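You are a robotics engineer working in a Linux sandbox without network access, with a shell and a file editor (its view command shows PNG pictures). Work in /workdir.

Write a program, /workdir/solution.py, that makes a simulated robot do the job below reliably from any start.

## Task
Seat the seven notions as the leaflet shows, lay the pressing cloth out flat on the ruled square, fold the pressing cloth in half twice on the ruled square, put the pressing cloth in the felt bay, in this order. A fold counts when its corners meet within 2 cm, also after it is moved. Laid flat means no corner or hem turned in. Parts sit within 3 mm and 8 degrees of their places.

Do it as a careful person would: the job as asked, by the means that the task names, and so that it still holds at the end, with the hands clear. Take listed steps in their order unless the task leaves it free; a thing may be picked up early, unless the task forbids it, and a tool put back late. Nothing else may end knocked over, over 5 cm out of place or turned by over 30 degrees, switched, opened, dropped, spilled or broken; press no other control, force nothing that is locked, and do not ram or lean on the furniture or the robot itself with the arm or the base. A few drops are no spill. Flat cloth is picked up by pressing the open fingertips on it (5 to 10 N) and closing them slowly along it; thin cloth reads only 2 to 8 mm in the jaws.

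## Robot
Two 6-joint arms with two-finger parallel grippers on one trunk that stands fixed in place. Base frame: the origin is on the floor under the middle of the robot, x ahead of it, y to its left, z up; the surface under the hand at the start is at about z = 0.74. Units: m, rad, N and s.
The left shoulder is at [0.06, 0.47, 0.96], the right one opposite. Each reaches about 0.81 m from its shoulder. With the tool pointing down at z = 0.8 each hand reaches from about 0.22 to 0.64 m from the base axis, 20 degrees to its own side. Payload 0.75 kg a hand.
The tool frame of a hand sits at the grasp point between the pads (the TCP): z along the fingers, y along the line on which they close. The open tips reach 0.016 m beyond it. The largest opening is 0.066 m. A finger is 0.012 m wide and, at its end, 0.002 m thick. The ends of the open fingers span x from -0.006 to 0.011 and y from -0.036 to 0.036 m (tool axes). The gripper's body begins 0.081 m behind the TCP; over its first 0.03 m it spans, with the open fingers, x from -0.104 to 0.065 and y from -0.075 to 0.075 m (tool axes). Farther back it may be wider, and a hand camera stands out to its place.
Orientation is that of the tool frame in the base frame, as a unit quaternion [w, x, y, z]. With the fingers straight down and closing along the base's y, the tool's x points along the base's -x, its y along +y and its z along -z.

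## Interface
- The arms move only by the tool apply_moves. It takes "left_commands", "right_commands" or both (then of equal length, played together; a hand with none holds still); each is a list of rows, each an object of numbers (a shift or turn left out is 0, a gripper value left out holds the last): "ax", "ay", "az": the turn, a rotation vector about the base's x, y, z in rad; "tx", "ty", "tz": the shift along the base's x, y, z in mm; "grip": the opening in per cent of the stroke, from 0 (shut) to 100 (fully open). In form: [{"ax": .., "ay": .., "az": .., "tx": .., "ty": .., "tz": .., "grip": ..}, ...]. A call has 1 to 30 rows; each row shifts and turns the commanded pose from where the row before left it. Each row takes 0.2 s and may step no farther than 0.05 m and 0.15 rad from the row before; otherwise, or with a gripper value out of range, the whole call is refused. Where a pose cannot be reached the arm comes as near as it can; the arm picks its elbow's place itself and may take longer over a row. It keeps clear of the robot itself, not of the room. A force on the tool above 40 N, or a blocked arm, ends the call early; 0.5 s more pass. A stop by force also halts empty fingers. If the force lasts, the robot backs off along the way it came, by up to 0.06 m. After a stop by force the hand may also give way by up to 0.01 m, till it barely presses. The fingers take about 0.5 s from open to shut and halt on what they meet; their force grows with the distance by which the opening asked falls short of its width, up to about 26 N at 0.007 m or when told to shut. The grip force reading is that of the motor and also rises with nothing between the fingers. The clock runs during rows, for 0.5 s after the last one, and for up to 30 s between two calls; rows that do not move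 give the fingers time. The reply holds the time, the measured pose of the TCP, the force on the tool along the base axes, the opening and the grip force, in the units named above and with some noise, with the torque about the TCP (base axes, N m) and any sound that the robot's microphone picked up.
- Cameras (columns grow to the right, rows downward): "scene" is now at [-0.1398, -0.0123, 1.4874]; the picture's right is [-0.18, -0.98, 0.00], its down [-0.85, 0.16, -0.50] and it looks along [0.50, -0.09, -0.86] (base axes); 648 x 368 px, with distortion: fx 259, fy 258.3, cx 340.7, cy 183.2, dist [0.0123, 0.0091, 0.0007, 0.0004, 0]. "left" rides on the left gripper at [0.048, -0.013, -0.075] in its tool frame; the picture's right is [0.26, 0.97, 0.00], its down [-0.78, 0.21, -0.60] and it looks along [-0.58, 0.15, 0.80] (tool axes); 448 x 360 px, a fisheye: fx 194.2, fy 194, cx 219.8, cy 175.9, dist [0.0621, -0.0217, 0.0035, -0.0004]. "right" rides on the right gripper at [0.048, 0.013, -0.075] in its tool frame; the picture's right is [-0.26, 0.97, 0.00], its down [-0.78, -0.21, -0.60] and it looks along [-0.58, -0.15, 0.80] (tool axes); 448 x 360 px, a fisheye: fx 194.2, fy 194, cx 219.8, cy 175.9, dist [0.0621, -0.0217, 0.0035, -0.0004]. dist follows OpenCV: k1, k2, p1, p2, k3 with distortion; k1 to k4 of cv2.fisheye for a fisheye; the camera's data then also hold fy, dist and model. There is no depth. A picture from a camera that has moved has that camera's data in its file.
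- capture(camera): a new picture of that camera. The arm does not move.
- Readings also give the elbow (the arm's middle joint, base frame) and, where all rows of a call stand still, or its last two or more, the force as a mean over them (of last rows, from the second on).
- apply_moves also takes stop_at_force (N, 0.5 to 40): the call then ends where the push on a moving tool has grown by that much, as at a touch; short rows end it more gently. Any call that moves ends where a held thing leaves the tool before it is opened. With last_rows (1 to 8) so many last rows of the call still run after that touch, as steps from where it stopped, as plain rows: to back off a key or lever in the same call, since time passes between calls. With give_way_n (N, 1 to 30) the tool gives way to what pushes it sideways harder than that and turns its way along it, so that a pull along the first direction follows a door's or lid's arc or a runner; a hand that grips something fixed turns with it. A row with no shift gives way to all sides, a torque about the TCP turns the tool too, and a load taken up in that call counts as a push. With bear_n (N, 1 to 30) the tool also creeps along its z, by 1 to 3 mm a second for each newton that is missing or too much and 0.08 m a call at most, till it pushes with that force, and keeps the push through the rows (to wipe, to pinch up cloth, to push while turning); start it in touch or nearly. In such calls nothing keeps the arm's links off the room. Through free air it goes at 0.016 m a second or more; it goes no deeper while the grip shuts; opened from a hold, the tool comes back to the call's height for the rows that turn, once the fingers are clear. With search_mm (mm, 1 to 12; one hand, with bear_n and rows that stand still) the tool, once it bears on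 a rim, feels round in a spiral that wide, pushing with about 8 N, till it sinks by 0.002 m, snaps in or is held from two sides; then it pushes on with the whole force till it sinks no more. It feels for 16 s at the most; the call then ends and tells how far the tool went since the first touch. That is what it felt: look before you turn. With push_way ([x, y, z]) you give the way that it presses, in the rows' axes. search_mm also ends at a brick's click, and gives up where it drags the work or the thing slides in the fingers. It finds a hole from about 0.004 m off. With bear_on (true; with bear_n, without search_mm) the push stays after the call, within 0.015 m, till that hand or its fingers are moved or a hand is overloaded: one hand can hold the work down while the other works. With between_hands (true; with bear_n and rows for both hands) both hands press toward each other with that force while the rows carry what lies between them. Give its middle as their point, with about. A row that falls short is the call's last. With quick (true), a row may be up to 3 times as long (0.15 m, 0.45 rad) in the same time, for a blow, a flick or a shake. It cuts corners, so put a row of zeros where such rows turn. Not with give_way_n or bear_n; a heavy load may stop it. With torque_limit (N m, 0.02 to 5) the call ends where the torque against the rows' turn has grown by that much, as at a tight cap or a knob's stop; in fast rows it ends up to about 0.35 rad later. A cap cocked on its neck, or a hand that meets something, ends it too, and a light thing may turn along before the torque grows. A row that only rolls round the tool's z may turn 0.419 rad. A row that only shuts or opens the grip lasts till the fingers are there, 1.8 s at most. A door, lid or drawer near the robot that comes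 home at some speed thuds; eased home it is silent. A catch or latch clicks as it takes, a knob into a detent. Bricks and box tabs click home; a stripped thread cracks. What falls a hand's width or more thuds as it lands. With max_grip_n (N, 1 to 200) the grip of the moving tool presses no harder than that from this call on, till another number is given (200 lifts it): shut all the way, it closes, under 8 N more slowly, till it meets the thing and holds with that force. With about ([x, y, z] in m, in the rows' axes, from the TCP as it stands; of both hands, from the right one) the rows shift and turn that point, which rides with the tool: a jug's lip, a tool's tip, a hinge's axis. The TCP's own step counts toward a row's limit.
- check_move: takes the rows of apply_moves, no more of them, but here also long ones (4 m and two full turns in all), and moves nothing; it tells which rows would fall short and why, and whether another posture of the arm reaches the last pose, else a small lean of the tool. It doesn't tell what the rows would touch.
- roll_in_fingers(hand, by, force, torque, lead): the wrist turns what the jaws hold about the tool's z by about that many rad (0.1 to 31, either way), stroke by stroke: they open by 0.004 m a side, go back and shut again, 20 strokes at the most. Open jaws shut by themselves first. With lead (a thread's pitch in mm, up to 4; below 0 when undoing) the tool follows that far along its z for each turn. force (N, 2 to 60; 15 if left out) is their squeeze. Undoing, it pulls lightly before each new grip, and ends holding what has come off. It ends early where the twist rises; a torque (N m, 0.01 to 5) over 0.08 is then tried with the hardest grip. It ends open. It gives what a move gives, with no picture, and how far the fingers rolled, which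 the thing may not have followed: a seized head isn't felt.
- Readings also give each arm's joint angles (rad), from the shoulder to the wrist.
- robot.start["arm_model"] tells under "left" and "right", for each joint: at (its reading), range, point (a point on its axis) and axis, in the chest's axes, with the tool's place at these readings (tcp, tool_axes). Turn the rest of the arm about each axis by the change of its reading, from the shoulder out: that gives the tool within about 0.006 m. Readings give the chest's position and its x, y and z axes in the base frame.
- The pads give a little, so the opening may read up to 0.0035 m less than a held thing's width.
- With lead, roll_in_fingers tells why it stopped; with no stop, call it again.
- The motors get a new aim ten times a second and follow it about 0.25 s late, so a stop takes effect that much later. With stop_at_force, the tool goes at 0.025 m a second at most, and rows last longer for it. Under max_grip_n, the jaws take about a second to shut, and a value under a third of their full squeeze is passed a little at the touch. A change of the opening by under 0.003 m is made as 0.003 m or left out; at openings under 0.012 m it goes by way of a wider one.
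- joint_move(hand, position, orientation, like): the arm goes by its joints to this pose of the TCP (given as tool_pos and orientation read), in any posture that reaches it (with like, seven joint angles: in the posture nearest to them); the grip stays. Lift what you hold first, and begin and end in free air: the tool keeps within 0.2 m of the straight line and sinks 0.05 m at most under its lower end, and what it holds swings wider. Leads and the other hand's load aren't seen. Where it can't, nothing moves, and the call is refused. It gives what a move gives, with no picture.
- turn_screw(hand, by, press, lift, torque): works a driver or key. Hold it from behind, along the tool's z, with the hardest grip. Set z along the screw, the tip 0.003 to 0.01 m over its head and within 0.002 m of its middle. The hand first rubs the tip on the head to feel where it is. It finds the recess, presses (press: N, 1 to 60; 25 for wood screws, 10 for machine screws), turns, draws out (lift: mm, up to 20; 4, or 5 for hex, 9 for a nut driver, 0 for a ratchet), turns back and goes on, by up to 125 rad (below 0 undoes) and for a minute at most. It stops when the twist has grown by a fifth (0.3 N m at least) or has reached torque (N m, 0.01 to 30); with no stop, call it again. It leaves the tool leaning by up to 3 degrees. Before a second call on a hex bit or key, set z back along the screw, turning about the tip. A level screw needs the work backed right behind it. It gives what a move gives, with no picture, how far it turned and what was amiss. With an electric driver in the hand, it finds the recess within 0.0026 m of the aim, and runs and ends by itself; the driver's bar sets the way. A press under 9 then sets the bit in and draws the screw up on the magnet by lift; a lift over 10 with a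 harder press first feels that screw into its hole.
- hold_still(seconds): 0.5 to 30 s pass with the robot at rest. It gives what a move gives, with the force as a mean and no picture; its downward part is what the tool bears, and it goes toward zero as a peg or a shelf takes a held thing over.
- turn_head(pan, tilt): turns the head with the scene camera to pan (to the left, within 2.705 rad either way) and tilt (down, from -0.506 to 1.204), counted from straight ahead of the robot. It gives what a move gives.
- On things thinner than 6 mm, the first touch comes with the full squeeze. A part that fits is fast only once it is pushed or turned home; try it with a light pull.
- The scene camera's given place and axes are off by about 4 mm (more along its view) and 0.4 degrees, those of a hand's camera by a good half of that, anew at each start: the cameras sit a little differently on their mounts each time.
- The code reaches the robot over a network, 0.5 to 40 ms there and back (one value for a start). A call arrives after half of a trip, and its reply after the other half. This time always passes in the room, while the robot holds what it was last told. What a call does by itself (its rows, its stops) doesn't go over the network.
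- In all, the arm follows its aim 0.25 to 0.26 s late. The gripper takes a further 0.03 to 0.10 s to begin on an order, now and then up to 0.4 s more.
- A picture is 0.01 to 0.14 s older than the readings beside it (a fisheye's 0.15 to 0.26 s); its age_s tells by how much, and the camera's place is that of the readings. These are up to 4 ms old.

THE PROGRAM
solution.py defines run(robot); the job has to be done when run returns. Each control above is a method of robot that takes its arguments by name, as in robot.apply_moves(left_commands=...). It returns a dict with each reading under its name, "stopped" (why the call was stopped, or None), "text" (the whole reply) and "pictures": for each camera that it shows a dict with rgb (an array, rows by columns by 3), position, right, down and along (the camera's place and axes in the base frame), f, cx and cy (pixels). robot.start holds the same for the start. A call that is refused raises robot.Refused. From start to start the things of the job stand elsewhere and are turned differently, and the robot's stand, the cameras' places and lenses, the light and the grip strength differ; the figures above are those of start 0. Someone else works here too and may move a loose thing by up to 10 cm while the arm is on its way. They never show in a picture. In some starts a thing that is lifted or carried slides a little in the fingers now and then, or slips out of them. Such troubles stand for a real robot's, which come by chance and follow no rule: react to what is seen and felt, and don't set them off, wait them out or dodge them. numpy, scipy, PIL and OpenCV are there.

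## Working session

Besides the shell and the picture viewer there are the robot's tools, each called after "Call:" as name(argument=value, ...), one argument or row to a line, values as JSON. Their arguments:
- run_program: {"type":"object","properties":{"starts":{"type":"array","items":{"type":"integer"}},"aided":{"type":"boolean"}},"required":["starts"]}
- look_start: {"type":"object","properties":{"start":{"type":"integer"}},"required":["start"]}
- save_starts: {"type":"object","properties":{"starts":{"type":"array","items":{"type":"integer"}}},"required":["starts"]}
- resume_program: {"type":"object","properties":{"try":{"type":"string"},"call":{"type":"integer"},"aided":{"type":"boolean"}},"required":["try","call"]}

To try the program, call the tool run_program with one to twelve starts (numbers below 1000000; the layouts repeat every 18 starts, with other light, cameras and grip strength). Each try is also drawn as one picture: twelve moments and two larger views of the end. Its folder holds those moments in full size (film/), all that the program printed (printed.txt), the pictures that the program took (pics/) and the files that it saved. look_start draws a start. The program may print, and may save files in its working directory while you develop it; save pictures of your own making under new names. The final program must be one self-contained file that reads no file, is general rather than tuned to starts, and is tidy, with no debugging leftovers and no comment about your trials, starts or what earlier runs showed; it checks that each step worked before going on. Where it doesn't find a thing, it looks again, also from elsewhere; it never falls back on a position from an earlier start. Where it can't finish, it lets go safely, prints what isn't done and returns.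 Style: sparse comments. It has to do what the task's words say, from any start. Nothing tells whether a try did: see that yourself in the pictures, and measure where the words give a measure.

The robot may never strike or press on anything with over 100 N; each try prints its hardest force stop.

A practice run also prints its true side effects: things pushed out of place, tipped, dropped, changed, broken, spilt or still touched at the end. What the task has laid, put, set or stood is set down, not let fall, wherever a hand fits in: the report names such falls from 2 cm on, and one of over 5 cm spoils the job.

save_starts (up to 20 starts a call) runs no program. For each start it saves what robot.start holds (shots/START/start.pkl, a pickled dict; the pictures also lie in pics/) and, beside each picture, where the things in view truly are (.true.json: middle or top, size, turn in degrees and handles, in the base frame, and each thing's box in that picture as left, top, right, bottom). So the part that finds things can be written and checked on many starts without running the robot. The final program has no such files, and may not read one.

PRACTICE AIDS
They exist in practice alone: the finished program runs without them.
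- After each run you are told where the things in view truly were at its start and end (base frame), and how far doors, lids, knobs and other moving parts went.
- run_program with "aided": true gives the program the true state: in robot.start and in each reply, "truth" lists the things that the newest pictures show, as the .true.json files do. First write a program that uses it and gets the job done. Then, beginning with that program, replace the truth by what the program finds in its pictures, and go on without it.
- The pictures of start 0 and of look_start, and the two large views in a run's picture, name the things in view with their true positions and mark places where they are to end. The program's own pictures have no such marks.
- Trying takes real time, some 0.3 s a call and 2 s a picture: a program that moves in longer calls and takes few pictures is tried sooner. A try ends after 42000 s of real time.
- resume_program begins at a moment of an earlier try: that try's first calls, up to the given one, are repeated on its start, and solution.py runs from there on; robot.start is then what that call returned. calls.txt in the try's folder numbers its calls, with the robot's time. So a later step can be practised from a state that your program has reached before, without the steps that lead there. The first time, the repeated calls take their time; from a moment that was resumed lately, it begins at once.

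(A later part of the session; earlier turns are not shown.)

Call:
resume_program(
  try="209_start148",
  call=247,
  aided=true,
)

```text
start 148: the program ran to its end; ended at 667 s after 105 calls; force stops 0; side effects: none; picture: runs/220_start148/film.png
truly, at the start (base frame, m): blue cotton reel middle [0.434, 0.161, 0.764], turned 82.0 degrees; red cotton reel middle [0.382, 0.104, 0.764], turned 111.0 degrees; black cotton reel middle [0.446, 0.226, 0.764], turned 150.0 degrees; tailors thimble middle [0.295, 0.111, 0.755], turned 57.0 degrees; round tape measure middle [0.352, 0.318, 0.755], turned 94.0 degrees; little pincushion middle [0.322, 0.226, 0.763], turned 37.0 degrees; chalk pen middle [0.349, 0.177, 0.776], turned -177.0 degrees; pressing cloth middle [0.57, 0.291, 0.756], its own corners [[0.523, 0.396, 0.741], [0.51, 0.25, 0.74], [0.628, 0.237, 0.741], [0.639, 0.386, 0.741]], 30% lying open; ruled square top [0.45, -0.13, 0.74], turned -90.0 degrees; felt bay top [0.525, -0.465, 0.748], turned -90.0 degrees; pink notions tray middle [0.375, 0.215, 0.746], turned -90.0 degrees
truly, at the end (base frame, m): blue cotton reel middle [0.434, 0.161, 0.764], turned 82.0 degrees; red cotton reel middle [0.382, 0.104, 0.764], turned 111.0 degrees; black cotton reel middle [0.446, 0.226, 0.764], turned 150.0 degrees; tailors thimble middle [0.295, 0.111, 0.755], turned 57.0 degrees; round tape measure middle [0.352, 0.318, 0.755], turned 94.0 degrees; little pincushion middle [0.322, 0.226, 0.763], turned 37.0 degrees; chalk pen middle [0.349, 0.177, 0.776], turned -177.0 degrees; pressing cloth middle [0.472, -0.114, 0.751], its own corners [[0.49, 0.009, 0.745], [0.437, -0.117, 0.741], [0.435, -0.309, 0.75], [0.447,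 -0.095, 0.743]], 38% lying open; ruled square top [0.45, -0.13, 0.74], turned -90.0 degrees; felt bay top [0.525, -0.465, 0.748], turned -90.0 degrees; wooden fitting tray middle [0.46, -0.465, 0.758], turned -90.0 degrees; pink notions tray middle [0.375, 0.215, 0.746], turned -90.0 degrees
state at 471.2 471.2
[29, 111, 4] [43, 117, 4] [28, 110, 4]
15 pinch right [14. 96.  1.] yaw 45 lean 8 drift [ 2.  3. 18.] w 0.0018 True
24 shaken [[-38, 62, 1], [-60, 95, 17], [7, -143, 17], [-49, 78, 13]] 0.31 0.77 [0.016, 0.0]
== call 24 t 519.5 shaken
38 pinch left [-57.  72.   2.] yaw -14 lean 15 drift [-2.  1.  9.] w 0.0022 True
48 laid False 0.32 [[-44, 67, 1], [-50, 99, 25], [-93, -180, 6], [-43, 94, 17]] 0.32 0.772 [0.0, 0.0658]
71 pinch right [105. 116.   3.] yaw 18 lean 30 drift [-2.  2. 12.] w 0.0018 True
83 laid False 0.36 [[113, 75, 1], [108, 8, 2], [-127, -73, 5], [112, 73, 17]] 0.34 0.773 [0.0658, 0.0]
95 pinch right [-101.  -71.    0.] yaw 0 lean 0 drift [ 0.  2. 20.] w 0.002 True
105 laid False 0.39 [[40, 139, 5], [-13, 13, 1], [-15, -179, 10], [-3, 35, 3]] 0.38 0.781 [0.0658, 0.0]
```

```bash
cd /workdir; python3 sq.py 220_start148 0 400 6 230
```

```text
(no output)
```

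View /workdir/view/a.png

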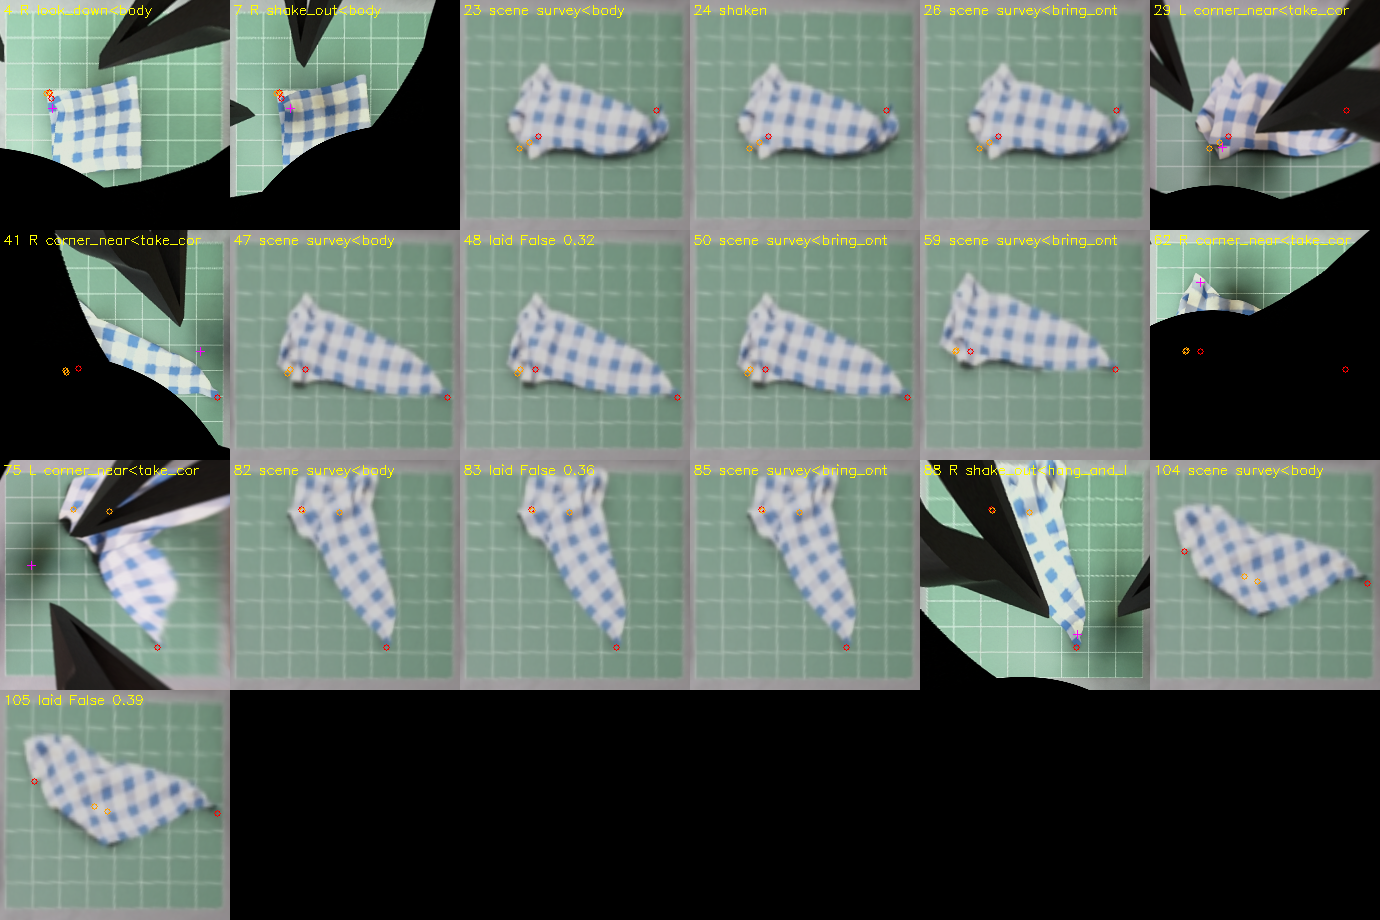

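```bash
cd /workdir; sed -n 250,256p runs/217_start163/calls.txt | cut -c1-250; grep -n "def read" -A14 src/b_robot.py | cut -d- -f2-; cat > hp2.py <<'E'
from dev import *
import glob
rows=[]
for d in sorted(sum([glob.glob(f'runs/{r}_start*') for r in sys.argv[1].split(',')],[])):
    V=views(d[5:])
    for v in V:
        if v.tag=='held page' and 'pressing cloth' in v.truth and v.opening>0.001:
            C=np.array(v.truth['pressing cloth']['own_corners'])+v.mat.p-v.truth['ruled square']['top']
            o=np.argsort(C[:,0])[:2]; o=[2,3] if set(o)=={2,3} else o[np.argsort(C[o,2])]; dd=1e3*(C[o[0]]-C[o[1]])
            im=np.clip(255*(v.rgb/255)**0.6,0,255).astype(np.uint8); c=v.project(np.array(v.spot)).round().astype(int); S=0.9
            x0,y0=c[0]-100,max(c[1]-110,0); im=cv2.resize(np.ascontiguousarray(im[y0:y0+200,x0:x0+165]),None,fx=S,fy=S,interpolation=cv2.INTER_CUBIC)
            for p,col in zip(C[o],[(255,0,0),(255,0,255)]):
                u=(v.project(p)-[x0,y0])*S; cv2.circle(im,(int(u[0]),int(u[1])),3,col,1)
            im=label(im,f'{d[14:]} w{1e3*v.opening:.1f}'); cv2.putText(im,','.join(str(int(x)) for x in dd.round()),(3,172),0,0.45,(255,255,0),1)
            rows.append((length(dd*[0.5,1,0.7]),im))
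show('a',montage([r[1] for r in sorted(rows,key=lambda r:r[0])],10,1.0))
E
python3 hp2.py 215,217
```

```text
250 473.1 s apply_moves
251 475.3 s apply_moves
252 476.3 s hold_still
253 476.4 s capture
254 477.4 s hold_still
255 477.4 s capture
256 477.5 s capture
72:    def read(self, reply):
        w, x, y, z = reply[self.name + "_orientation"]
        self.reading = Pose(reply[self.name + "_tool_pos"], Rotation.from_quat([x, y, z, w]).as_matrix())
        angles = np.array(reply[self.name + "_joint angles"])[JOINTS]
        self.q = self.solve(self.reading, angles, lambda q: self.nominal(q)[0])
        self.pose = self.true(self.q)
        self.width = reply[self.name + "_grip_width"]
        self.force = np.array(reply[self.name + "_force"])

    def nominal(self, q):
        R, t, axes, pivots = np.eye(3), np.zeros(3), [], []
        for axis, pivot, angle in zip(self.axes, self.pivots, q - self.zero):
            axes.append(R @ axis)
            pivots.append(R @ pivot + t)
            R = R @ turn(axis * angle)
```

View /workdir/view/a.png

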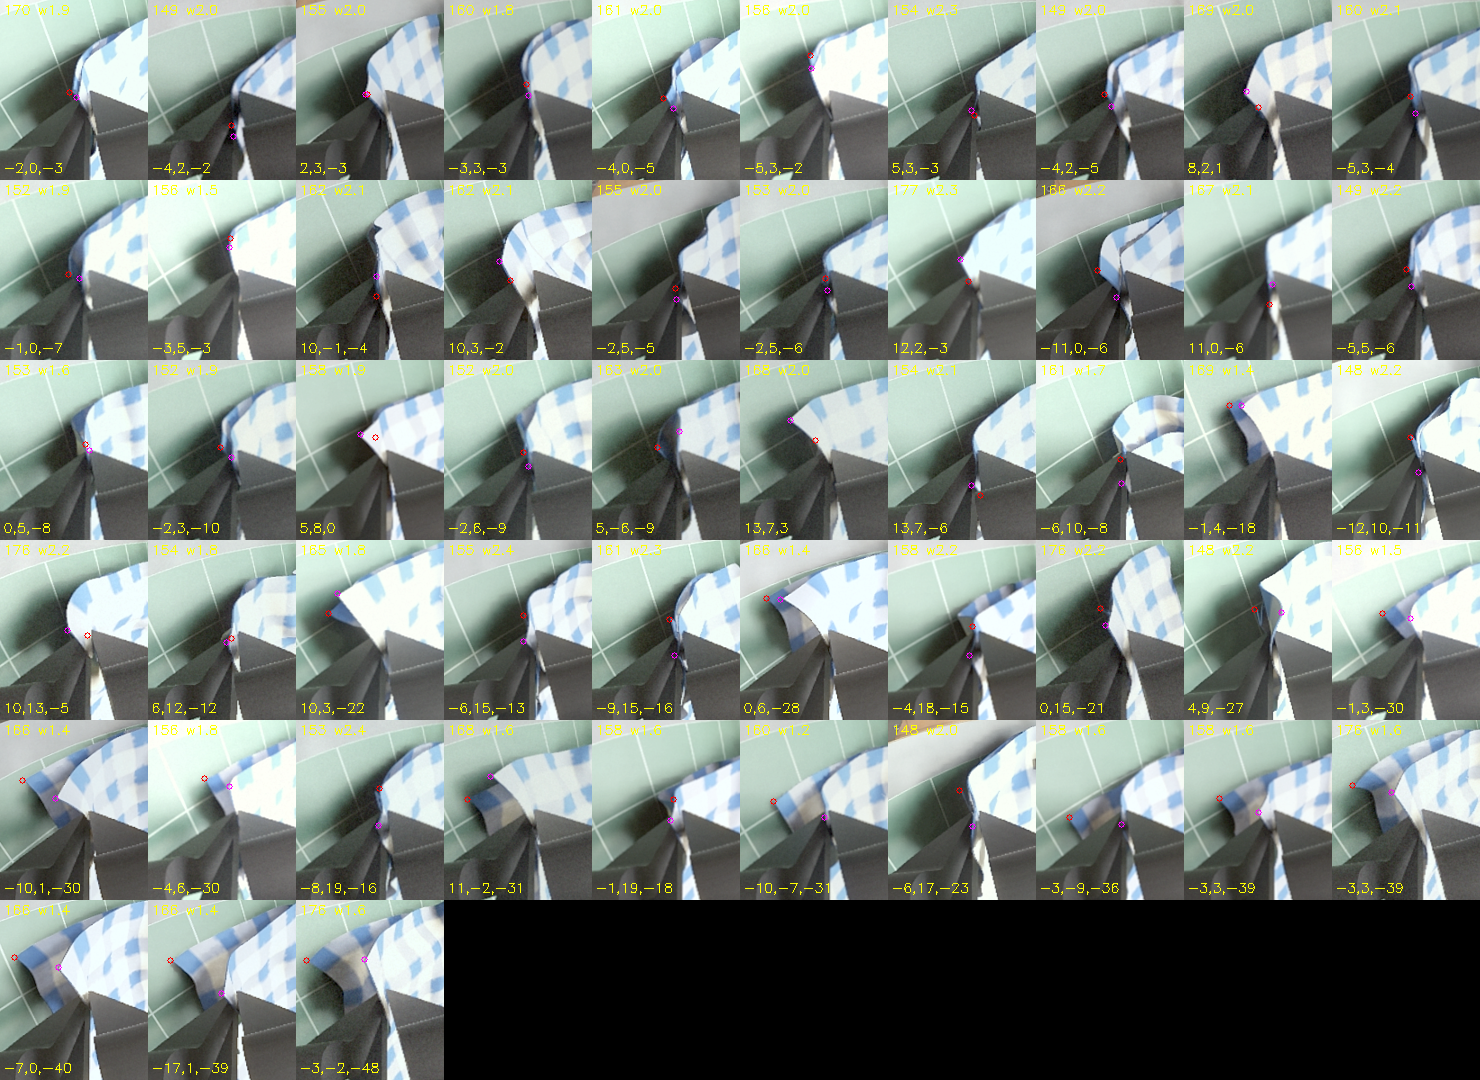

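```bash
cd /workdir; cp bak_src_217/g_cloth.py src/g_cloth.py; cat > ed3.py <<'E'
from sub import sub
sub('B','        self.folded_side = None\n','        self.folded_side = self.top_checks = self.bottom_corner = None\n        self.spoilt_grips = 0\n')
sub('B','''    def look(self, arm):''','''    def gauge(self, arm):
        """The opening as a mean over several readings."""
        widths = [arm.width]
        for _ in range(5):
            self.pause()
            widths.append(arm.width)
        return np.mean(widths)

    def look(self, arm):''')
s=open('src/h_fold.py').read()
s=s[:s.index('def draw_taut')]+s[s.index('def slide_folded'):]
open('src/h_fold.py','w').write(s)
sub('H','''    rig.folded_side = -crease.ahead
''','''    rig.folded_side = -crease.ahead
    rig.top_checks = [whole.blue_side(way) @ way > 0 for way in (crease.along, -crease.ahead)]
''')
sub('H','FROM_END = 0.027','FROM_END = 0.021')
sub('H','ENTRY = [(0.003, 0.002), (0.014, 0.002)]','ENTRY = [(0.003, 0.002), (0.016, 0.002)]')
sub('H','''        return 0.0016 < self.rig.left.width < 0.012 and 0.0016 < self.rig.right.width < 0.004''','''        rig = self.rig
        leeway = 0.00016 + 0.00005 * min(rig.spoilt_grips, 4)
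        return 0.0016 < rig.left.width < 0.012 and abs(rig.gauge(rig.right) - 0.00199) < leeway''')
sub('H','''        after = ClothMap(rig.scene(), rig.mat, free=rig.free)
        for arm, way in self.inward.items():
            tip, shift = at_height(tip_of(arm), TABLE), after.shift_since(before, far[arm] + 0.03 * (way - ahead))
            hem = after.hem_near(tip + 0.06 * ahead - 0.015 * way, way)
            depth = 0.015 if hem is None else np.clip((tip - hem) @ way - 0.004, 0.01, 0.02)
            ends[arm] = far[arm] + shift + depth * way - ahead * (self.FROM_END + 0.003)
        return ends
''','''        after = ClothMap(rig.scene(), rig.mat, free=rig.free)
        far = {arm: far[arm] + after.shift_since(before, far[arm] + 0.03 * (way - ahead)) for arm, way in self.inward.items()}
        rig.bottom_corner = far[rig.right]
        return {arm: far[arm] + depth * self.inward[arm] - flap * ahead
                for arm, depth, flap in zip(rig.arms, (0.016, 0.02), (self.FROM_END - 0.002, self.flap(after.view)))}

    def flap(self, view):
        """How far the end of the strip stands out from the right hand's fingers."""
        rig, tip = self.rig, tip_of(self.rig.right)
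        cloth = ClothMap(view, rig.mat, 0.001, tip[2] - TABLE)
        x, y = ((cloth.plan.points[cloth.mask] - tip) @ np.c_[self.ahead, self.inward[rig.right]]).T
        in_sight = ((x < 0.004) & (np.abs(y + 0.01) < 0.01)).sum() * cloth.plan.cell ** 2 / 0.02
        return 0.0075 + 0.62 * min(in_sight, 0.04)
''')
sub('H','pulled, ends = {}, {}','pulled = {}')
sub('H','''        rig.folded_side = -ahead
        return page.turn_onto(ends)
''','''        rig.folded_side, rig.spoilt_grips = -ahead, 0
        return page.turn_onto(ends)
    rig.spoilt_grips += 1
''')
sub('G','''        if checks is not None and rig.tray.local(checks.mean(0))[1] < 0.125:
            spots = sorted(checks, key=lambda p: length(p - rig.tray(BAY)))
            shake_out(rig, [at_height(p, rig.tray.p[2]) for p in spots[::20]])
''','''        if checks is not None and rig.tray.local(checks.mean(0))[1] < 0.125:
            draw_from_bay(rig, checks)
''')
sub('G','''def bring_onto_mat(''','''def draw_from_bay(rig, checks):
    """Pinches all layers on their left side and draws them over the wall onto the ruled square."""
    arm, local = rig.right, rig.tray.local(checks)
    side = rig.tray([local[:, 0].mean(), min(local[:, 1].max() - 0.03, 0.08), 0.001])
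    pose = pinch_pose(arm, side, bearing(rig.tray.R[:, 1]), OPENING, surroundings(rig), 1.5)
    if pose is None:
        raise Failed("the cloth lies where the fingers do not get to it")
    hover(rig, {arm: pose})
    gather(rig, {arm: pose}, 0.06, 8.0)
    end = rig.mat([-0.03, rig.cloth_y + 0.11, 0]) - side
    rig.move({arm: [pose.shifted(shift) for shift in (UP * 0.06 + 0.06 * end, UP * 0.06 + 0.8 * end, UP * 0.008 + end)]}, 0.012)
    release_cloth(rig, [arm])


def bring_onto_mat(''')
sub('G','''    done = take_two_corners(rig, a, b, way) and lay_out(rig, way)
    rig.folded_side = way * rig.mat.R[:, 0]
    if done:
        spread_pinches(rig, way)
    else:
        put_down(rig)
    return done''','''    return lay_taken(rig, take_two_corners(rig, a, b, way), way)''')
sub('G','''def hang_and_lay(rig):''','''def lay_taken(rig, taken, way):
    done = taken and lay_out(rig, way)
    rig.folded_side = way * rig.mat.R[:, 0]
    if done:
        spread_pinches(rig, way)
    else:
        put_down(rig)
    return done


def hang_and_lay(rig):''')
sub('G','(0.035, 0.039, 0.044, 0.05)','(0.031, 0.036, 0.042, 0.05)')
s=open('src/i_job.py').read()
s=s[:s.index('def lies_in_bay')]+'''def open_corner(rig, cloth):
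    """Where the four corners of the twice folded cloth lie; the first of its hems runs to the second fold."""
    corners = cloth.sheet()
    fold = heading(bearing(rig.folded_side) + wrap(bearing(lengthwise(corners)) - bearing(rig.folded_side), np.pi / 2))
    hems = np.array([fold, np.cross(fold, UP)])
    return Corner(min((corner.p for corner in corners), key=lambda p: p @ hems.sum(0)), hems, rig.top_checks)


def corners_meet(top, *covered):
    """Whether the top corner, what stands out under it and the corners known to be covered lie together."""
    if top is None or top.misfit > 0.5:
        return False
    return length(np.ptp(np.array([top.p, top.tip, *covered]) @ top.hems.T, axis=0)) < CORNER_GAP


def is_neat(rig, cloth):
    guess = open_corner(rig, cloth)
    top = look_down(rig, guess.p, -guess.hems[0], 0.004).top_corner(guess)
    return corners_meet(top, rig.bottom_corner + 0.003 * guess.inward)


def lies_in_bay(rig):
    """Whether the cloth is inside the walls with its corners still together."""
    checks = find_checks(survey(rig).view, rig.mat)
    if checks is None or (np.abs(rig.tray.local(checks) - BAY)[:, :2] > BAY_SIZE / 2).any():
        return False
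    guess = Corner(rig.tray(rig.tray.local(checks).max(0)), -rig.tray.R.T[[1, 0]], rig.top_checks)
    hover(rig, {rig.right: fingertip(rig.right, guess.p + [-0.03, 0, 0.03], bearing(rig.tray.R[:, 0]))})
    cloth = ClothMap(rig.look(rig.right), Pose(rig.tray(BAY), rig.tray.R), 0.001, BOARD + 0.004, size=BAY_SIZE)
    return corners_meet(cloth.top_corner(guess))


def fold_to_right(rig, goal, within):
    """The twice folded cloth once it lies at the goal with its second fold on the right; None if it has lost its shape."""
    for _ in range(5):
        cloth = survey(rig)
        if not lies_as(cloth, QUARTER, 2):
            return None
        middle = middle_of(cloth.sheet())
        angle = wrap(bearing(-rig.tray.R[:, 1]) - bearing(open_corner(rig, cloth).hems[0]))
        if abs(angle) < 0.3 and length(middle - goal) < within:
            return cloth
        slide_folded(rig, middle, goal, angle + np.clip(angle / 2, -0.3, 0.3))
        rig.folded_side = -rig.tray.R[:, 1]
    return None


def stow(rig, notions):
    for _ in range(4):
        cloth = fold_to_right(rig, rig.mat([min(0.425 - rig.mat.p[0], 0.02), rig.cloth_y + 0.035, 0]), 0.035)
        if cloth is None:
            break
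        find_tray(rig, notions)
        if take_by_fold(rig, cloth):
            lay_in_bay(rig)
            if lies_in_bay(rig):
                return True
    return False


def open_out(rig):
    """Swings the top corner of twice folded cloth over the second fold, which bares its neighbour, and hangs it by both."""
    bring_onto_mat(rig, [0, 0], 0.12)
    cloth = fold_to_right(rig, rig.mat([min(0.39 - rig.mat.p[0], 0), rig.cloth_y + 0.05, 0]), 0.04)
    if cloth is None:
        return hang_and_lay(rig)
    arm, corner = rig.right, open_corner(rig, cloth)
    if not take_corner(rig, arm, corner, 1, surroundings(rig)):
        return False
    start, yaw = arm.pose.p, yaw_and_lean(arm.pose.R)[0]
    rig.move({arm: [arm.over(start + 0.25 * t * corner.hems[0] + UP * 0.09 * np.sin(np.pi * t), yaw - t * np.pi / 2)
                    for t in np.linspace(0, 1, 7)[1:]]}, 0.012)
    if 0.0007 < arm.width < 0.003 and take_corner(rig, rig.left, corner, 1, surroundings(rig) + hand_solids(arm.pose)):
        return lay_taken(rig, True, 1)
    rig.folded_side = corner.hems[1]
    put_down(rig)
    return hang_and_lay(rig)


def fold_and_stow(rig, notions):
    spread = hang_and_lay
    for _ in range(12):
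        cloth = fold(rig, smooth(rig)) if spread(rig) else None
        if cloth is not None and is_neat(rig, cloth) and stow(rig, notions):
            return
        spread = hang_and_lay if rig.bottom_corner is None else open_out
    raise Failed("no attempt left the cloth folded in the bay")


'''+s[s.index('def run('):]
open('src/i_job.py','w').write(s)
sub('J','''        for _ in range(12):
            cloth = spread_and_fold(rig)
            if cloth is not None and stow(rig, cloth, notions):
                return
        raise Failed("no attempt left the cloth folded in the bay")
    except''','''        fold_and_stow(rig, notions)
    except''')
sub('J','''def spread_and_fold(rig):
    cloth = smooth(rig) if hang_and_lay(rig) else None
''','''def fold(rig, cloth):
''')
sub('J','(0.5, 0.5)\n','(0.5, 0.5)\nCORNER_GAP = 0.02\n')
sub('J','''    for _ in range(5):
        if cloth is None or''','''    for _ in range(7):
        if cloth is None or''')
sub('J','''at the middle of the fold, which lies on the right."""''','''at the middle of the fold on the right, while the left hand keeps them from shifting."""''')
sub('J','''    grip.scoop({arm: edge + left * ((seen - edge) @ left)}, [(0.006, 0.002), (0.014, 0.002)])
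''','''    put_finger(rig, rig.left, at_height((corners[0].p + corners[3].p) / 2, TABLE + 0.003) - 0.03 * left, 5.0)
    grip.scoop({arm: edge + left * ((seen - edge) @ left)}, [(0.006, 0.002), (0.014, 0.002)])
    lift(rig, rig.left, by=0.09)
''')
E
python3 ed3.py; python3 - <<'E'
s=open('/workdir/e70.py').read()
s=s.replace("""_dt=draw_taut
def draw_taut(rig,cloth):
    if Q.get('taut'): _dt(rig,cloth)
""","")
s=s[:s.index('def chain')]+'''ROUNDS=[0]
def limited(name):
    o=globals()[name]
    def g(*a):
        ROUNDS[0]+=1
        if ROUNDS[0]>Q.get('rounds',3): raise Failed('dev limit')
        return o(*a)
    globals()[name]=g
limited('hang_and_lay'); limited('open_out')
say('open_out'); say('take_corner'); say('draw_from_bay')
def chain(robot):
    exec(Q.get('do',''),globals())
    if 'STATE' not in globals() and not Q.get('cloth'): return real_run(robot)
    global NOTIONS
    if Q.get('cloth'):
        rig,L,R=begin(robot); NOTIONS=the_notions(); find_tray(rig,NOTIONS); make_room(rig,NOTIONS)
    else: rig,L,R=resume(robot)
    exec(Q.get('go','fold_and_stow(rig,NOTIONS)'),globals(),locals())
'''
open('/workdir/e70.py','w').write(s)
s=open('/workdir/tr.py').read()
s=s[:s.index("if Q.get('taut')")]+s[s.index('def body'):s.index('def top_pic')]+'''
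wrap_fn('gauge',lambda r,*a:(TR.append(f'W{1e3*r:.2f}'),print(SPY.n,'gauge',round(1e3*r,2),round(1e3*RIG.left.width,1))),Rig)
wrap_fn('flap',lambda r,*a:print(SPY.n,'flap',round(1e3*r),'bottom',mm(RIG.bottom_corner)),Page)
def seen_top(r,m,guess):
    keep('z top' if m.mat is RIG.mat else 'z bay',m.view,spot=guess.p,hems=guess.hems,blue=guess.blue,bottom=RIG.bottom_corner,floor=(m.mat.p,m.mat.R))
wrap_fn('top_corner',seen_top,ClothMap)
def met(r,top,*c):
    s='meet '+(f'{r} {(1e3*np.ptp(np.array([top.p,top.tip,*c])@top.hems.T,axis=0)).round().astype(int)} m{top.misfit:.2f}' if top else 'None'); print(SPY.n,s); TR.append(s)
wrap_fn('corners_meet',met)
'''
s=s.replace("wrap_fn('find_tray',lambda *a:'ORD' in LAST and offs('Q',2))","wrap_fn('find_tray',lambda *a:RIG.folded_side is not None and offs('Q',2))").replace("if tag=='arch' or 'ORD' not in LAST:","LAST.setdefault('ORD',[0,1,2,3])\n    if tag=='arch':")
open('/workdir/tr.py','w').write(s)
E
cat devhook.py | grep -n "folded_side" ; cat e70.py tr.py > e78.py; ./p.sh e78.py 209_start148 'Q=dict(held=1,go="rig.top_checks=(1,1); stow(rig,NOTIONS); open_out(rig); survey(rig); DEV(str(1))")'
```

```text
(no output)
```

Call:
resume_program(
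  try="209_start148",
  call=247,
  aided=true,
)

```text
start 148: the program ran to its end; ended at 472 s after 3 calls; force stops 0; side effects: none; picture: runs/221_start148/film.png
truly, at the start (base frame, m): blue cotton reel middle [0.434, 0.161, 0.764], turned 82.0 degrees; red cotton reel middle [0.382, 0.104, 0.764], turned 111.0 degrees; black cotton reel middle [0.446, 0.226, 0.764], turned 150.0 degrees; tailors thimble middle [0.295, 0.111, 0.755], turned 57.0 degrees; round tape measure middle [0.352, 0.318, 0.755], turned 94.0 degrees; little pincushion middle [0.322, 0.226, 0.763], turned 37.0 degrees; chalk pen middle [0.349, 0.177, 0.776], turned -177.0 degrees; pressing cloth middle [0.57, 0.291, 0.756], its own corners [[0.523, 0.396, 0.741], [0.51, 0.25, 0.74], [0.628, 0.237, 0.741], [0.639, 0.386, 0.741]], 30% lying open; ruled square top [0.45, -0.13, 0.74], turned -90.0 degrees; felt bay top [0.525, -0.465, 0.748], turned -90.0 degrees; pink notions tray middle [0.375, 0.215, 0.746], turned -90.0 degrees
truly, at the end (base frame, m): blue cotton reel middle [0.434, 0.161, 0.764], turned 82.0 degrees; red cotton reel middle [0.382, 0.104, 0.764], turned 111.0 degrees; black cotton reel middle [0.446, 0.226, 0.764], turned 150.0 degrees; tailors thimble middle [0.295, 0.111, 0.755], turned 57.0 degrees; round tape measure middle [0.352, 0.318, 0.755], turned 94.0 degrees; little pincushion middle [0.322, 0.226, 0.763], turned 37.0 degrees; chalk pen middle [0.349, 0.177, 0.776], turned -177.0 degrees; pressing cloth middle [0.426, -0.095, 0.744], its own corners [[0.489, -0.017, 0.741], [0.487, -0.017, 0.741], [0.478, -0.02, 0.744], [0.487, -0.012, 0.742]], 27% lying open; ruled square top [0.45, -0.13, 0.74], turned -90.0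 degrees; felt bay top [0.525, -0.465, 0.748], turned -90.0 degrees; wooden fitting tray middle [0.46, -0.465, 0.758], turned -90.0 degrees; pink notions tray middle [0.375, 0.215, 0.746], turned -90.0 degrees


548, in stow
    cloth = fold_to_right(rig, rig.mat([min(0.425 - rig.mat.p[0], 0.02), rig.cloth_y + 0.035, 0]), 0.035)
  File "solution.py", line 2538, in fold_to_right
    angle = wrap(bearing(-rig.tray.R[:, 1]) - bearing(open_corner(rig, cloth).hems[0]))
                                                      ~~~~~~~~~~~^^^^^^^^^^^^
  File "solution.py", line 2502, in open_corner
    fold = heading(bearing(rig.folded_side) + wrap(bearing(lengthwise(corners)) - bearing(rig.folded_side), np.pi / 2))
                   ~~~~~~~^^^^^^^^^^^^^^^^^
  File "solution.py", line 43, in bearing
    return np.arctan2(v[1], v[0])
                      ~^^^
TypeError: 'NoneType' object is not subscriptable
```

```bash
cd /workdir; python3 sq.py 221_start148 0 400 6 230; ./lg.sh 221 148 . 50
```

```text
state at 471.2 471.2
 3 t 472.3 q
 [[39,113,1],[37,113,1],[28,110,4],[37,118,2]] top 20 [12]
 area 0.27 1.0 3 [([-108,107],3),([-93,-48],6),([65,-34],-1),([38,115],-2)]
Traceback (most recent call last):
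 File "solution.py",line 2652,in devrun
 try: body(SPY)
 ~~~~^^^^^
 File "solution.py",line 2867,in body
 try: chain(robot)
 ~~~~~^^^^^^^
 File "solution.py",line 2843,in chain
 exec(Q.get('go','fold_and_stow(rig,NOTIONS)'),globals(),locals())
 ~~~~^^^^^^^^^^^^^^^^^^^^^^^^^^^^^^^^^^^^^^^^^^^^^^^^^^^^^^^^^^^^^
 File "<string>",line 1,in <module>
 File "solution.py",line 2797,in g
 r=o(*a,**k); f(r,*a); return r
 File "solution.py",line 2548,in stow
 cloth = fold_to_right(rig,rig.mat([min(0.425 - rig.mat.p[0],0.02),rig.cloth_y + 0.035,0]),0.035)
 File "solution.py",line 2538,in fold_to_right
 angle = wrap(bearing(-rig.tray.R[:,1]) - bearing(open_corner(rig,cloth).hems[0]))
 ~~~~~~~~~~~^^^^^^^^^^^^
 File "solution.py",line 2502,in open_corner
 fold = heading(bearing(rig.folded_side) + wrap(bearing(lengthwise(corners)) - bearing(rig.folded_side),np.pi / 2))
 ~~~~~~~^^^^^^^^^^^^^^^^^
 File "solution.py",line 43,in bearing
 return np.arctan2(v[1],v[0])
 ~^^^
TypeError: 'NoneType' object is not subscriptable
```

View /workdir/view/a.png

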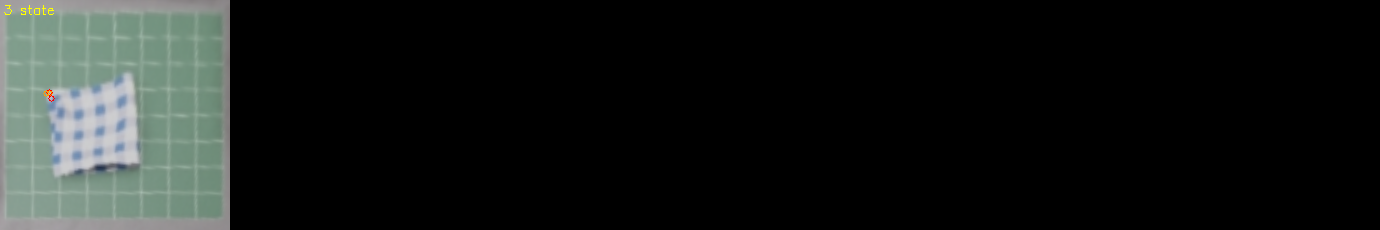

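```bash
cd /workdir; grep -n "cloth_y" devhook.py | cut -c1-400; python3 - <<'E'
import sys; sys.path.insert(0,'/workdir')
from sub import sub
sub('G','''    rig.folded_side = way * rig.mat.R[:, 0]
''','''    rig.folded_side, rig.bottom_corner = way * rig.mat.R[:, 0], None
''')
E
./p.sh e78.py 209_start148 'Q=dict(held=1,go="rig.top_checks=(1,1); rig.folded_side=np.array([0,-1.,0]); stow(rig,NOTIONS); open_out(rig); survey(rig); DEV(str(1))")'
```

```text
27:    return dict(clock=SPY.clock,room=(float(rig.cloth_y),tuple(map(float,rig.free))),tray=rig.tray and (rig.tray.p.tolist(),rig.tray.R.tolist()),mat=(rig.mat.p.tolist(),rig.mat.R.tolist()),fix=(rig.scene_fix.p.tolist(),rig.scene_fix.R.tolist()),gains={k:v.tolist() for k,v in rig.gains.items()},arms=[(a.errors.tolist(),a.doubt.tolist(),a.mount_error.tolist()) for a in rig.arms])
36:        if 'room' in s: rig.cloth_y,rig.free=s['room']; rig.fixtures=tray_solids(rig.tray,NOTIONS)+[Solid(rig.mat,[-0.22,rig.free[1]+0.008,0],[0.05,0.5,0.013])]
```

Call:
resume_program(
  try="209_start148",
  call=247,
  aided=true,
)

```text
start 148: the program ran to its end; ended at 669 s after 103 calls; force stops 0; side effects: none; picture: runs/222_start148/film.png
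truly, at the start (base frame, m): blue cotton reel middle [0.434, 0.161, 0.764], turned 82.0 degrees; red cotton reel middle [0.382, 0.104, 0.764], turned 111.0 degrees; black cotton reel middle [0.446, 0.226, 0.764], turned 150.0 degrees; tailors thimble middle [0.295, 0.111, 0.755], turned 57.0 degrees; round tape measure middle [0.352, 0.318, 0.755], turned 94.0 degrees; little pincushion middle [0.322, 0.226, 0.763], turned 37.0 degrees; chalk pen middle [0.349, 0.177, 0.776], turned -177.0 degrees; pressing cloth middle [0.57, 0.291, 0.756], its own corners [[0.523, 0.396, 0.741], [0.51, 0.25, 0.74], [0.628, 0.237, 0.741], [0.639, 0.386, 0.741]], 30% lying open; ruled square top [0.45, -0.13, 0.74], turned -90.0 degrees; felt bay top [0.525, -0.465, 0.748], turned -90.0 degrees; pink notions tray middle [0.375, 0.215, 0.746], turned -90.0 degrees
truly, at the end (base frame, m): blue cotton reel middle [0.434, 0.161, 0.764], turned 82.0 degrees; red cotton reel middle [0.382, 0.104, 0.764], turned 111.0 degrees; black cotton reel middle [0.446, 0.226, 0.764], turned 150.0 degrees; tailors thimble middle [0.295, 0.111, 0.755], turned 57.0 degrees; round tape measure middle [0.352, 0.318, 0.755], turned 94.0 degrees; little pincushion middle [0.322, 0.226, 0.763], turned 37.0 degrees; chalk pen middle [0.349, 0.177, 0.776], turned -177.0 degrees; pressing cloth middle [0.496, -0.136, 0.75], its own corners [[0.578, -0.299, 0.745], [0.487, -0.215, 0.741], [0.594, 0.022, 0.748], [0.527, -0.129, 0.741]], 35% lying open; ruled square top [0.45, -0.13, 0.74], turned -90.0 degrees; felt bay top [0.525, -0.465, 0.748], turned -90.0 degrees; wooden fitting tray middle [0.46, -0.465, 0.758], turned -90.0 degrees; pink notions tray middle [0.375, 0.215, 0.746], turned -90.0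 degrees
40 q NO [19] | 40 stowed NO [19] | 60 q NO [23]
Q 1:-2,0,0 3:-2,5,1 2:-11,-3,3 G12 | held 1:-2,0,0 3:-2,4,2 2:-5,-6,4 G11 | meet False [18 31] m0.14 | BAY 1:-5,-10,0 3:3,-3,2 2:5,-19,3 G20
```

```bash
cd /workdir; python3 sq.py 222_start148 0 400 6 230; ./lg.sh 222 148 . 50
```

```text
state at 471.2 471.2
 3 t 472.3 q
 [[39,113,1],[37,113,1],[28,110,4],[37,118,2]] top 20 [12]
 area 0.27 1.0 3 [([-108,107],3),([-93,-48],6),([65,-34],-1),([38,115],-2)]
7 Q 1:-2,0,0 3:-2,5,1 2:-11,-3,3 G12
24 take_by_fold True [0.0,2.5]
25 held 1:-2,0,0 3:-2,4,2 2:-5,-6,4 G11
36 meet False [18 31] m0.14
37 BAY 1:-5,-10,0 3:3,-3,2 2:5,-19,3 G20
 40 t 545.0 q
 [[137,-259,9],[132,-269,9],[142,-278,12],[140,-262,11]] top 39 [19]
 area 0.0 0.0 None None
 40 t 545.0 stowed
 [[137,-259,9],[132,-269,9],[142,-278,12],[140,-262,11]] top 39 [19]
55 draw_from_bay None [0.0,0.0]
 60 t 582.0 q
 [[95,-170,1],[94,-147,7],[17,133,1],[113,-36,2]] top 23 [23]
 area 0.437 1.0 62 [([-13,171],41),([-52,-169],3),([90,-168],-1),([106,137],0)]
62 choose_pair ([([18,137],(1,1),0.96),([93,-170],(0,0),1.1)],([0.,0.,0.])) [0.0,0.0]
72 pinch left [ 7. 116. 2.] yaw -107 lean 23 drift [-3. 1. 11.] w 0.002 True
72 take_corner True [2.0,0.0]
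81 pinch right [ 80. -153. 0.] yaw -41 lean 0 drift [-2. -3. 12.] w 0.0018 True
81 take_corner True [2.0,1.8]
81 take_two_corners True [2.0,1.8]
87 lay_out True [2.0,1.8]
99 open_out True [0.0,0.0]
103 1 [[128,-169,5],[37,-85,1],[144,152,8],[77,1,1]] 0.35 0.784 [0.0,0.0]
```

View /workdir/view/a.png

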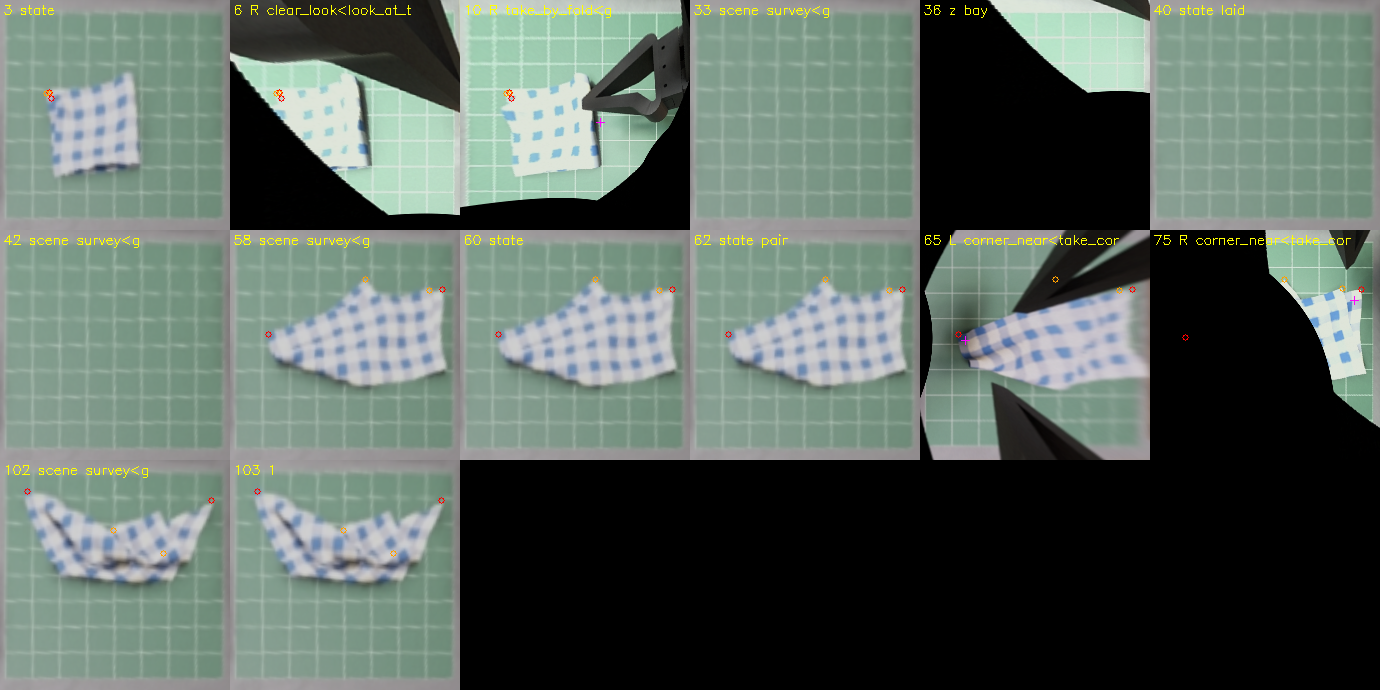

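```bash
cd /workdir; for d in runs/{209,215,217}_start*; do l=$(grep -h -E " (Q|BAY|take_by_fold) " $d/log.txt 2>/dev/null | cut -d' ' -f2- | tail -3 | sed 's/take_by_fold True .*, /w/; s/,[-0-9]* / /g; s/G.*//' | tr '\n' ' '); case "$l" in *BAY*) echo "$(basename $d | sed 's/_start/\//') $l";; esac; done; cat > an4.py <<'E'
from dev import *
import glob
ims=[]
for d in sorted(sum([glob.glob(f'runs/{r}_start*') for r in sys.argv[1].split(',')],[])):
    for v in views(d[5:]):
        if v.tag in('z top','z bay') and hasattr(v,'floor') and 'pressing cloth' in v.truth and re.search(sys.argv[2],v.tag):
            C=np.array(v.truth['pressing cloth']['own_corners'])+v.mat.p-v.truth['ruled square']['top']
            m=ClothMap(v,v.mat,0.001,0.004) if v.tag=='z top' else ClothMap(v,Pose(*v.floor),0.001,BOARD+0.004,size=BAY_SIZE)
            t=m.top_corner(Corner(v.spot,v.hems,v.blue)); G=round(1e3*max(length(a-b) for a,b in itertools.combinations(C,2)))
            im=np.clip(m.plan.draw(v),0,255).astype(np.uint8); im[~m.mask]//=2; im=np.pad(im,((60,60),(60,60),(0,0))); c=m.plan.index(C[0]+0.015*v.hems.sum(0)).round().astype(int); im=big(im[c[1]:c[1]+120,c[0]:c[0]+120],2)
            for p,col in ([(t.p,(255,0,0)),(t.tip,(255,0,255))] if t else [])+[(p,(0,0,0)) for p in C]+([(v.bottom,(0,255,0))] if v.tag=='z top' else []): dots(im,m.plan.index(p)-c+60,2,col,2)
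            ims.append(label(im[::-1,::-1],f"{d[14:]} G{G} "+(f"{1e3*length(t.p-t.tip):.0f} m{t.misfit:.2f}" if t else '')))
show('a',montage(ims,6,1.0))
E
python3 an4.py 222 .
```

```text
209/148 Q 1:-2,0 3:-2,5 2:-11,-3  w2.7] BAY 1:-3,-1 3:0,0 2:5,-32  
209/149 Q 1:-7,-7 3:10,-5 2:1,0  w2.9] BAY 1:-6,-6 3:7,-15 2:0,-15  
209/152 Q 1:-4,-5 3:-14,-2 2:-5,-1  w2.4] BAY 1:-4,-2 3:-14,-1 2:-6,0  
209/153 Q 1:-7,-1 3:-12,10 2:-12,6  w3.6] BAY 1:-6,-4 3:-4,-2 2:-5,-7  
209/154 Q 1:-5,1 3:-6,21 2:-10,18  w3.9] BAY 1:-4,-5 3:-5,23 2:-4,14  
209/155 Q 1:-6,-4 3:-21,5 2:-16,6  w6.8] BAY 1:-6,-7 3:-12,6 2:5,-5  
209/157 Q 1:-5,1 3:-6,13 2:-9,9  w3.9] BAY 1:-4,-2 3:-3,1 2:-3,-6  
209/158 Q 1:-3,-4 3:-1,1 2:-4,-5  w5.9] BAY 1:-3,-3 3:-2,-4 2:6,-30  
209/159 Q 1:-4,-5 3:-1,7 2:-15,9  w3.6] BAY 1:-4,-4 3:-2,-4 2:-17,-8  
209/160 Q 1:-2,-1 3:2,7 2:-7,6  w8.1] BAY 1:-3,1 3:-1,4 2:3,-4  
209/161 Q 1:-5,-5 3:-1,3 2:-6,4  w3.6] BAY 1:-4,-4 3:-3,-3 2:-3,-8  
215/148 Q 1:-1,0 3:7,10 2:7,-3  w7.0] BAY 1:-2,-3 3:14,11 2:17,-10  
215/149 Q 1:-3,-8 3:12,-1 2:2,2  w5.3] BAY 1:-4,-7 3:16,-11 2:14,-10  
215/152 Q 1:-4,-2 3:9,-5 2:-3,-5  w2.4] BAY 1:-3,-4 3:6,-5 2:1,-11  
215/153 Q 1:-6,1 3:6,0 2:-4,-5  w2.4] BAY 1:-6,0 3:7,3 2:4,-8  
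215/154 Q 1:-4,0 3:5,8 2:-9,2  w2.3] BAY 1:-5,1 3:4,10 2:3,-7  
215/155 Q 1:-8,-1 3:11,1 2:6,-4  w2.7] BAY 1:-10,-3 3:13,2 2:13,-13  
215/156 Q 1:-4,-7 3:-3,4 2:-7,7  w3.7] BAY 1:-4,-10 3:2,7 2:2,8  
215/158 Q 1:-3,2 3:6,-2 2:-13,-3  w2.7] BAY 1:-2,0 3:6,-6 2:17,-23  
215/161 Q 1:-3,-4 3:-4,-16 2:-26,-4  w2.6] BAY 1:-3,-6 3:-6,-15 2:-9,-6  
217/163 Q 1:-2,2 3:7,7 2:8,-1  w2.4] BAY 1:-1,-1 3:8,7 2:8,-8  
217/165 Q 1:0,-5 3:-4,10 2:-11,5  w2.9] BAY 1:-3,-6 3:-1,15 2:3,2  
217/166 Q 1:-1,-1 3:16,-17 2:7,-6  w2.9] BAY 1:-2,-2 3:11,-20 2:8,-13  
217/167 Q 1:-3,-4 3:14,-12 2:13,-20  w2.3] BAY 1:-4,-6 3:10,-19 2:8,-26  
217/168 Q 1:-10,3 3:-4,5 2:-5,-4  w8.0] BAY 1:-8,0 3:-4,-6 2:12,-35  
217/169 Q 1:-4,-10 3:9,-8 2:5,-9  w3.1] BAY 1:-5,-11 3:9,-17 2:7,-17  
217/170 Q 1:-1,3 3:13,-1 2:15,-4  w2.3] BAY 1:-2,1 3:11,-4 2:16,-7  
217/176 Q 1:-1,-9 3:-4,1 2:-19,-1  w2.2] BAY 1:-4,-10 3:-2,-11 2:-7,-15  
217/177 Q 1:-11,-1 3:2,-3 2:3,-8  w2.7] BAY 1:-10,-1 3:2,-6 2:2,-10  
```

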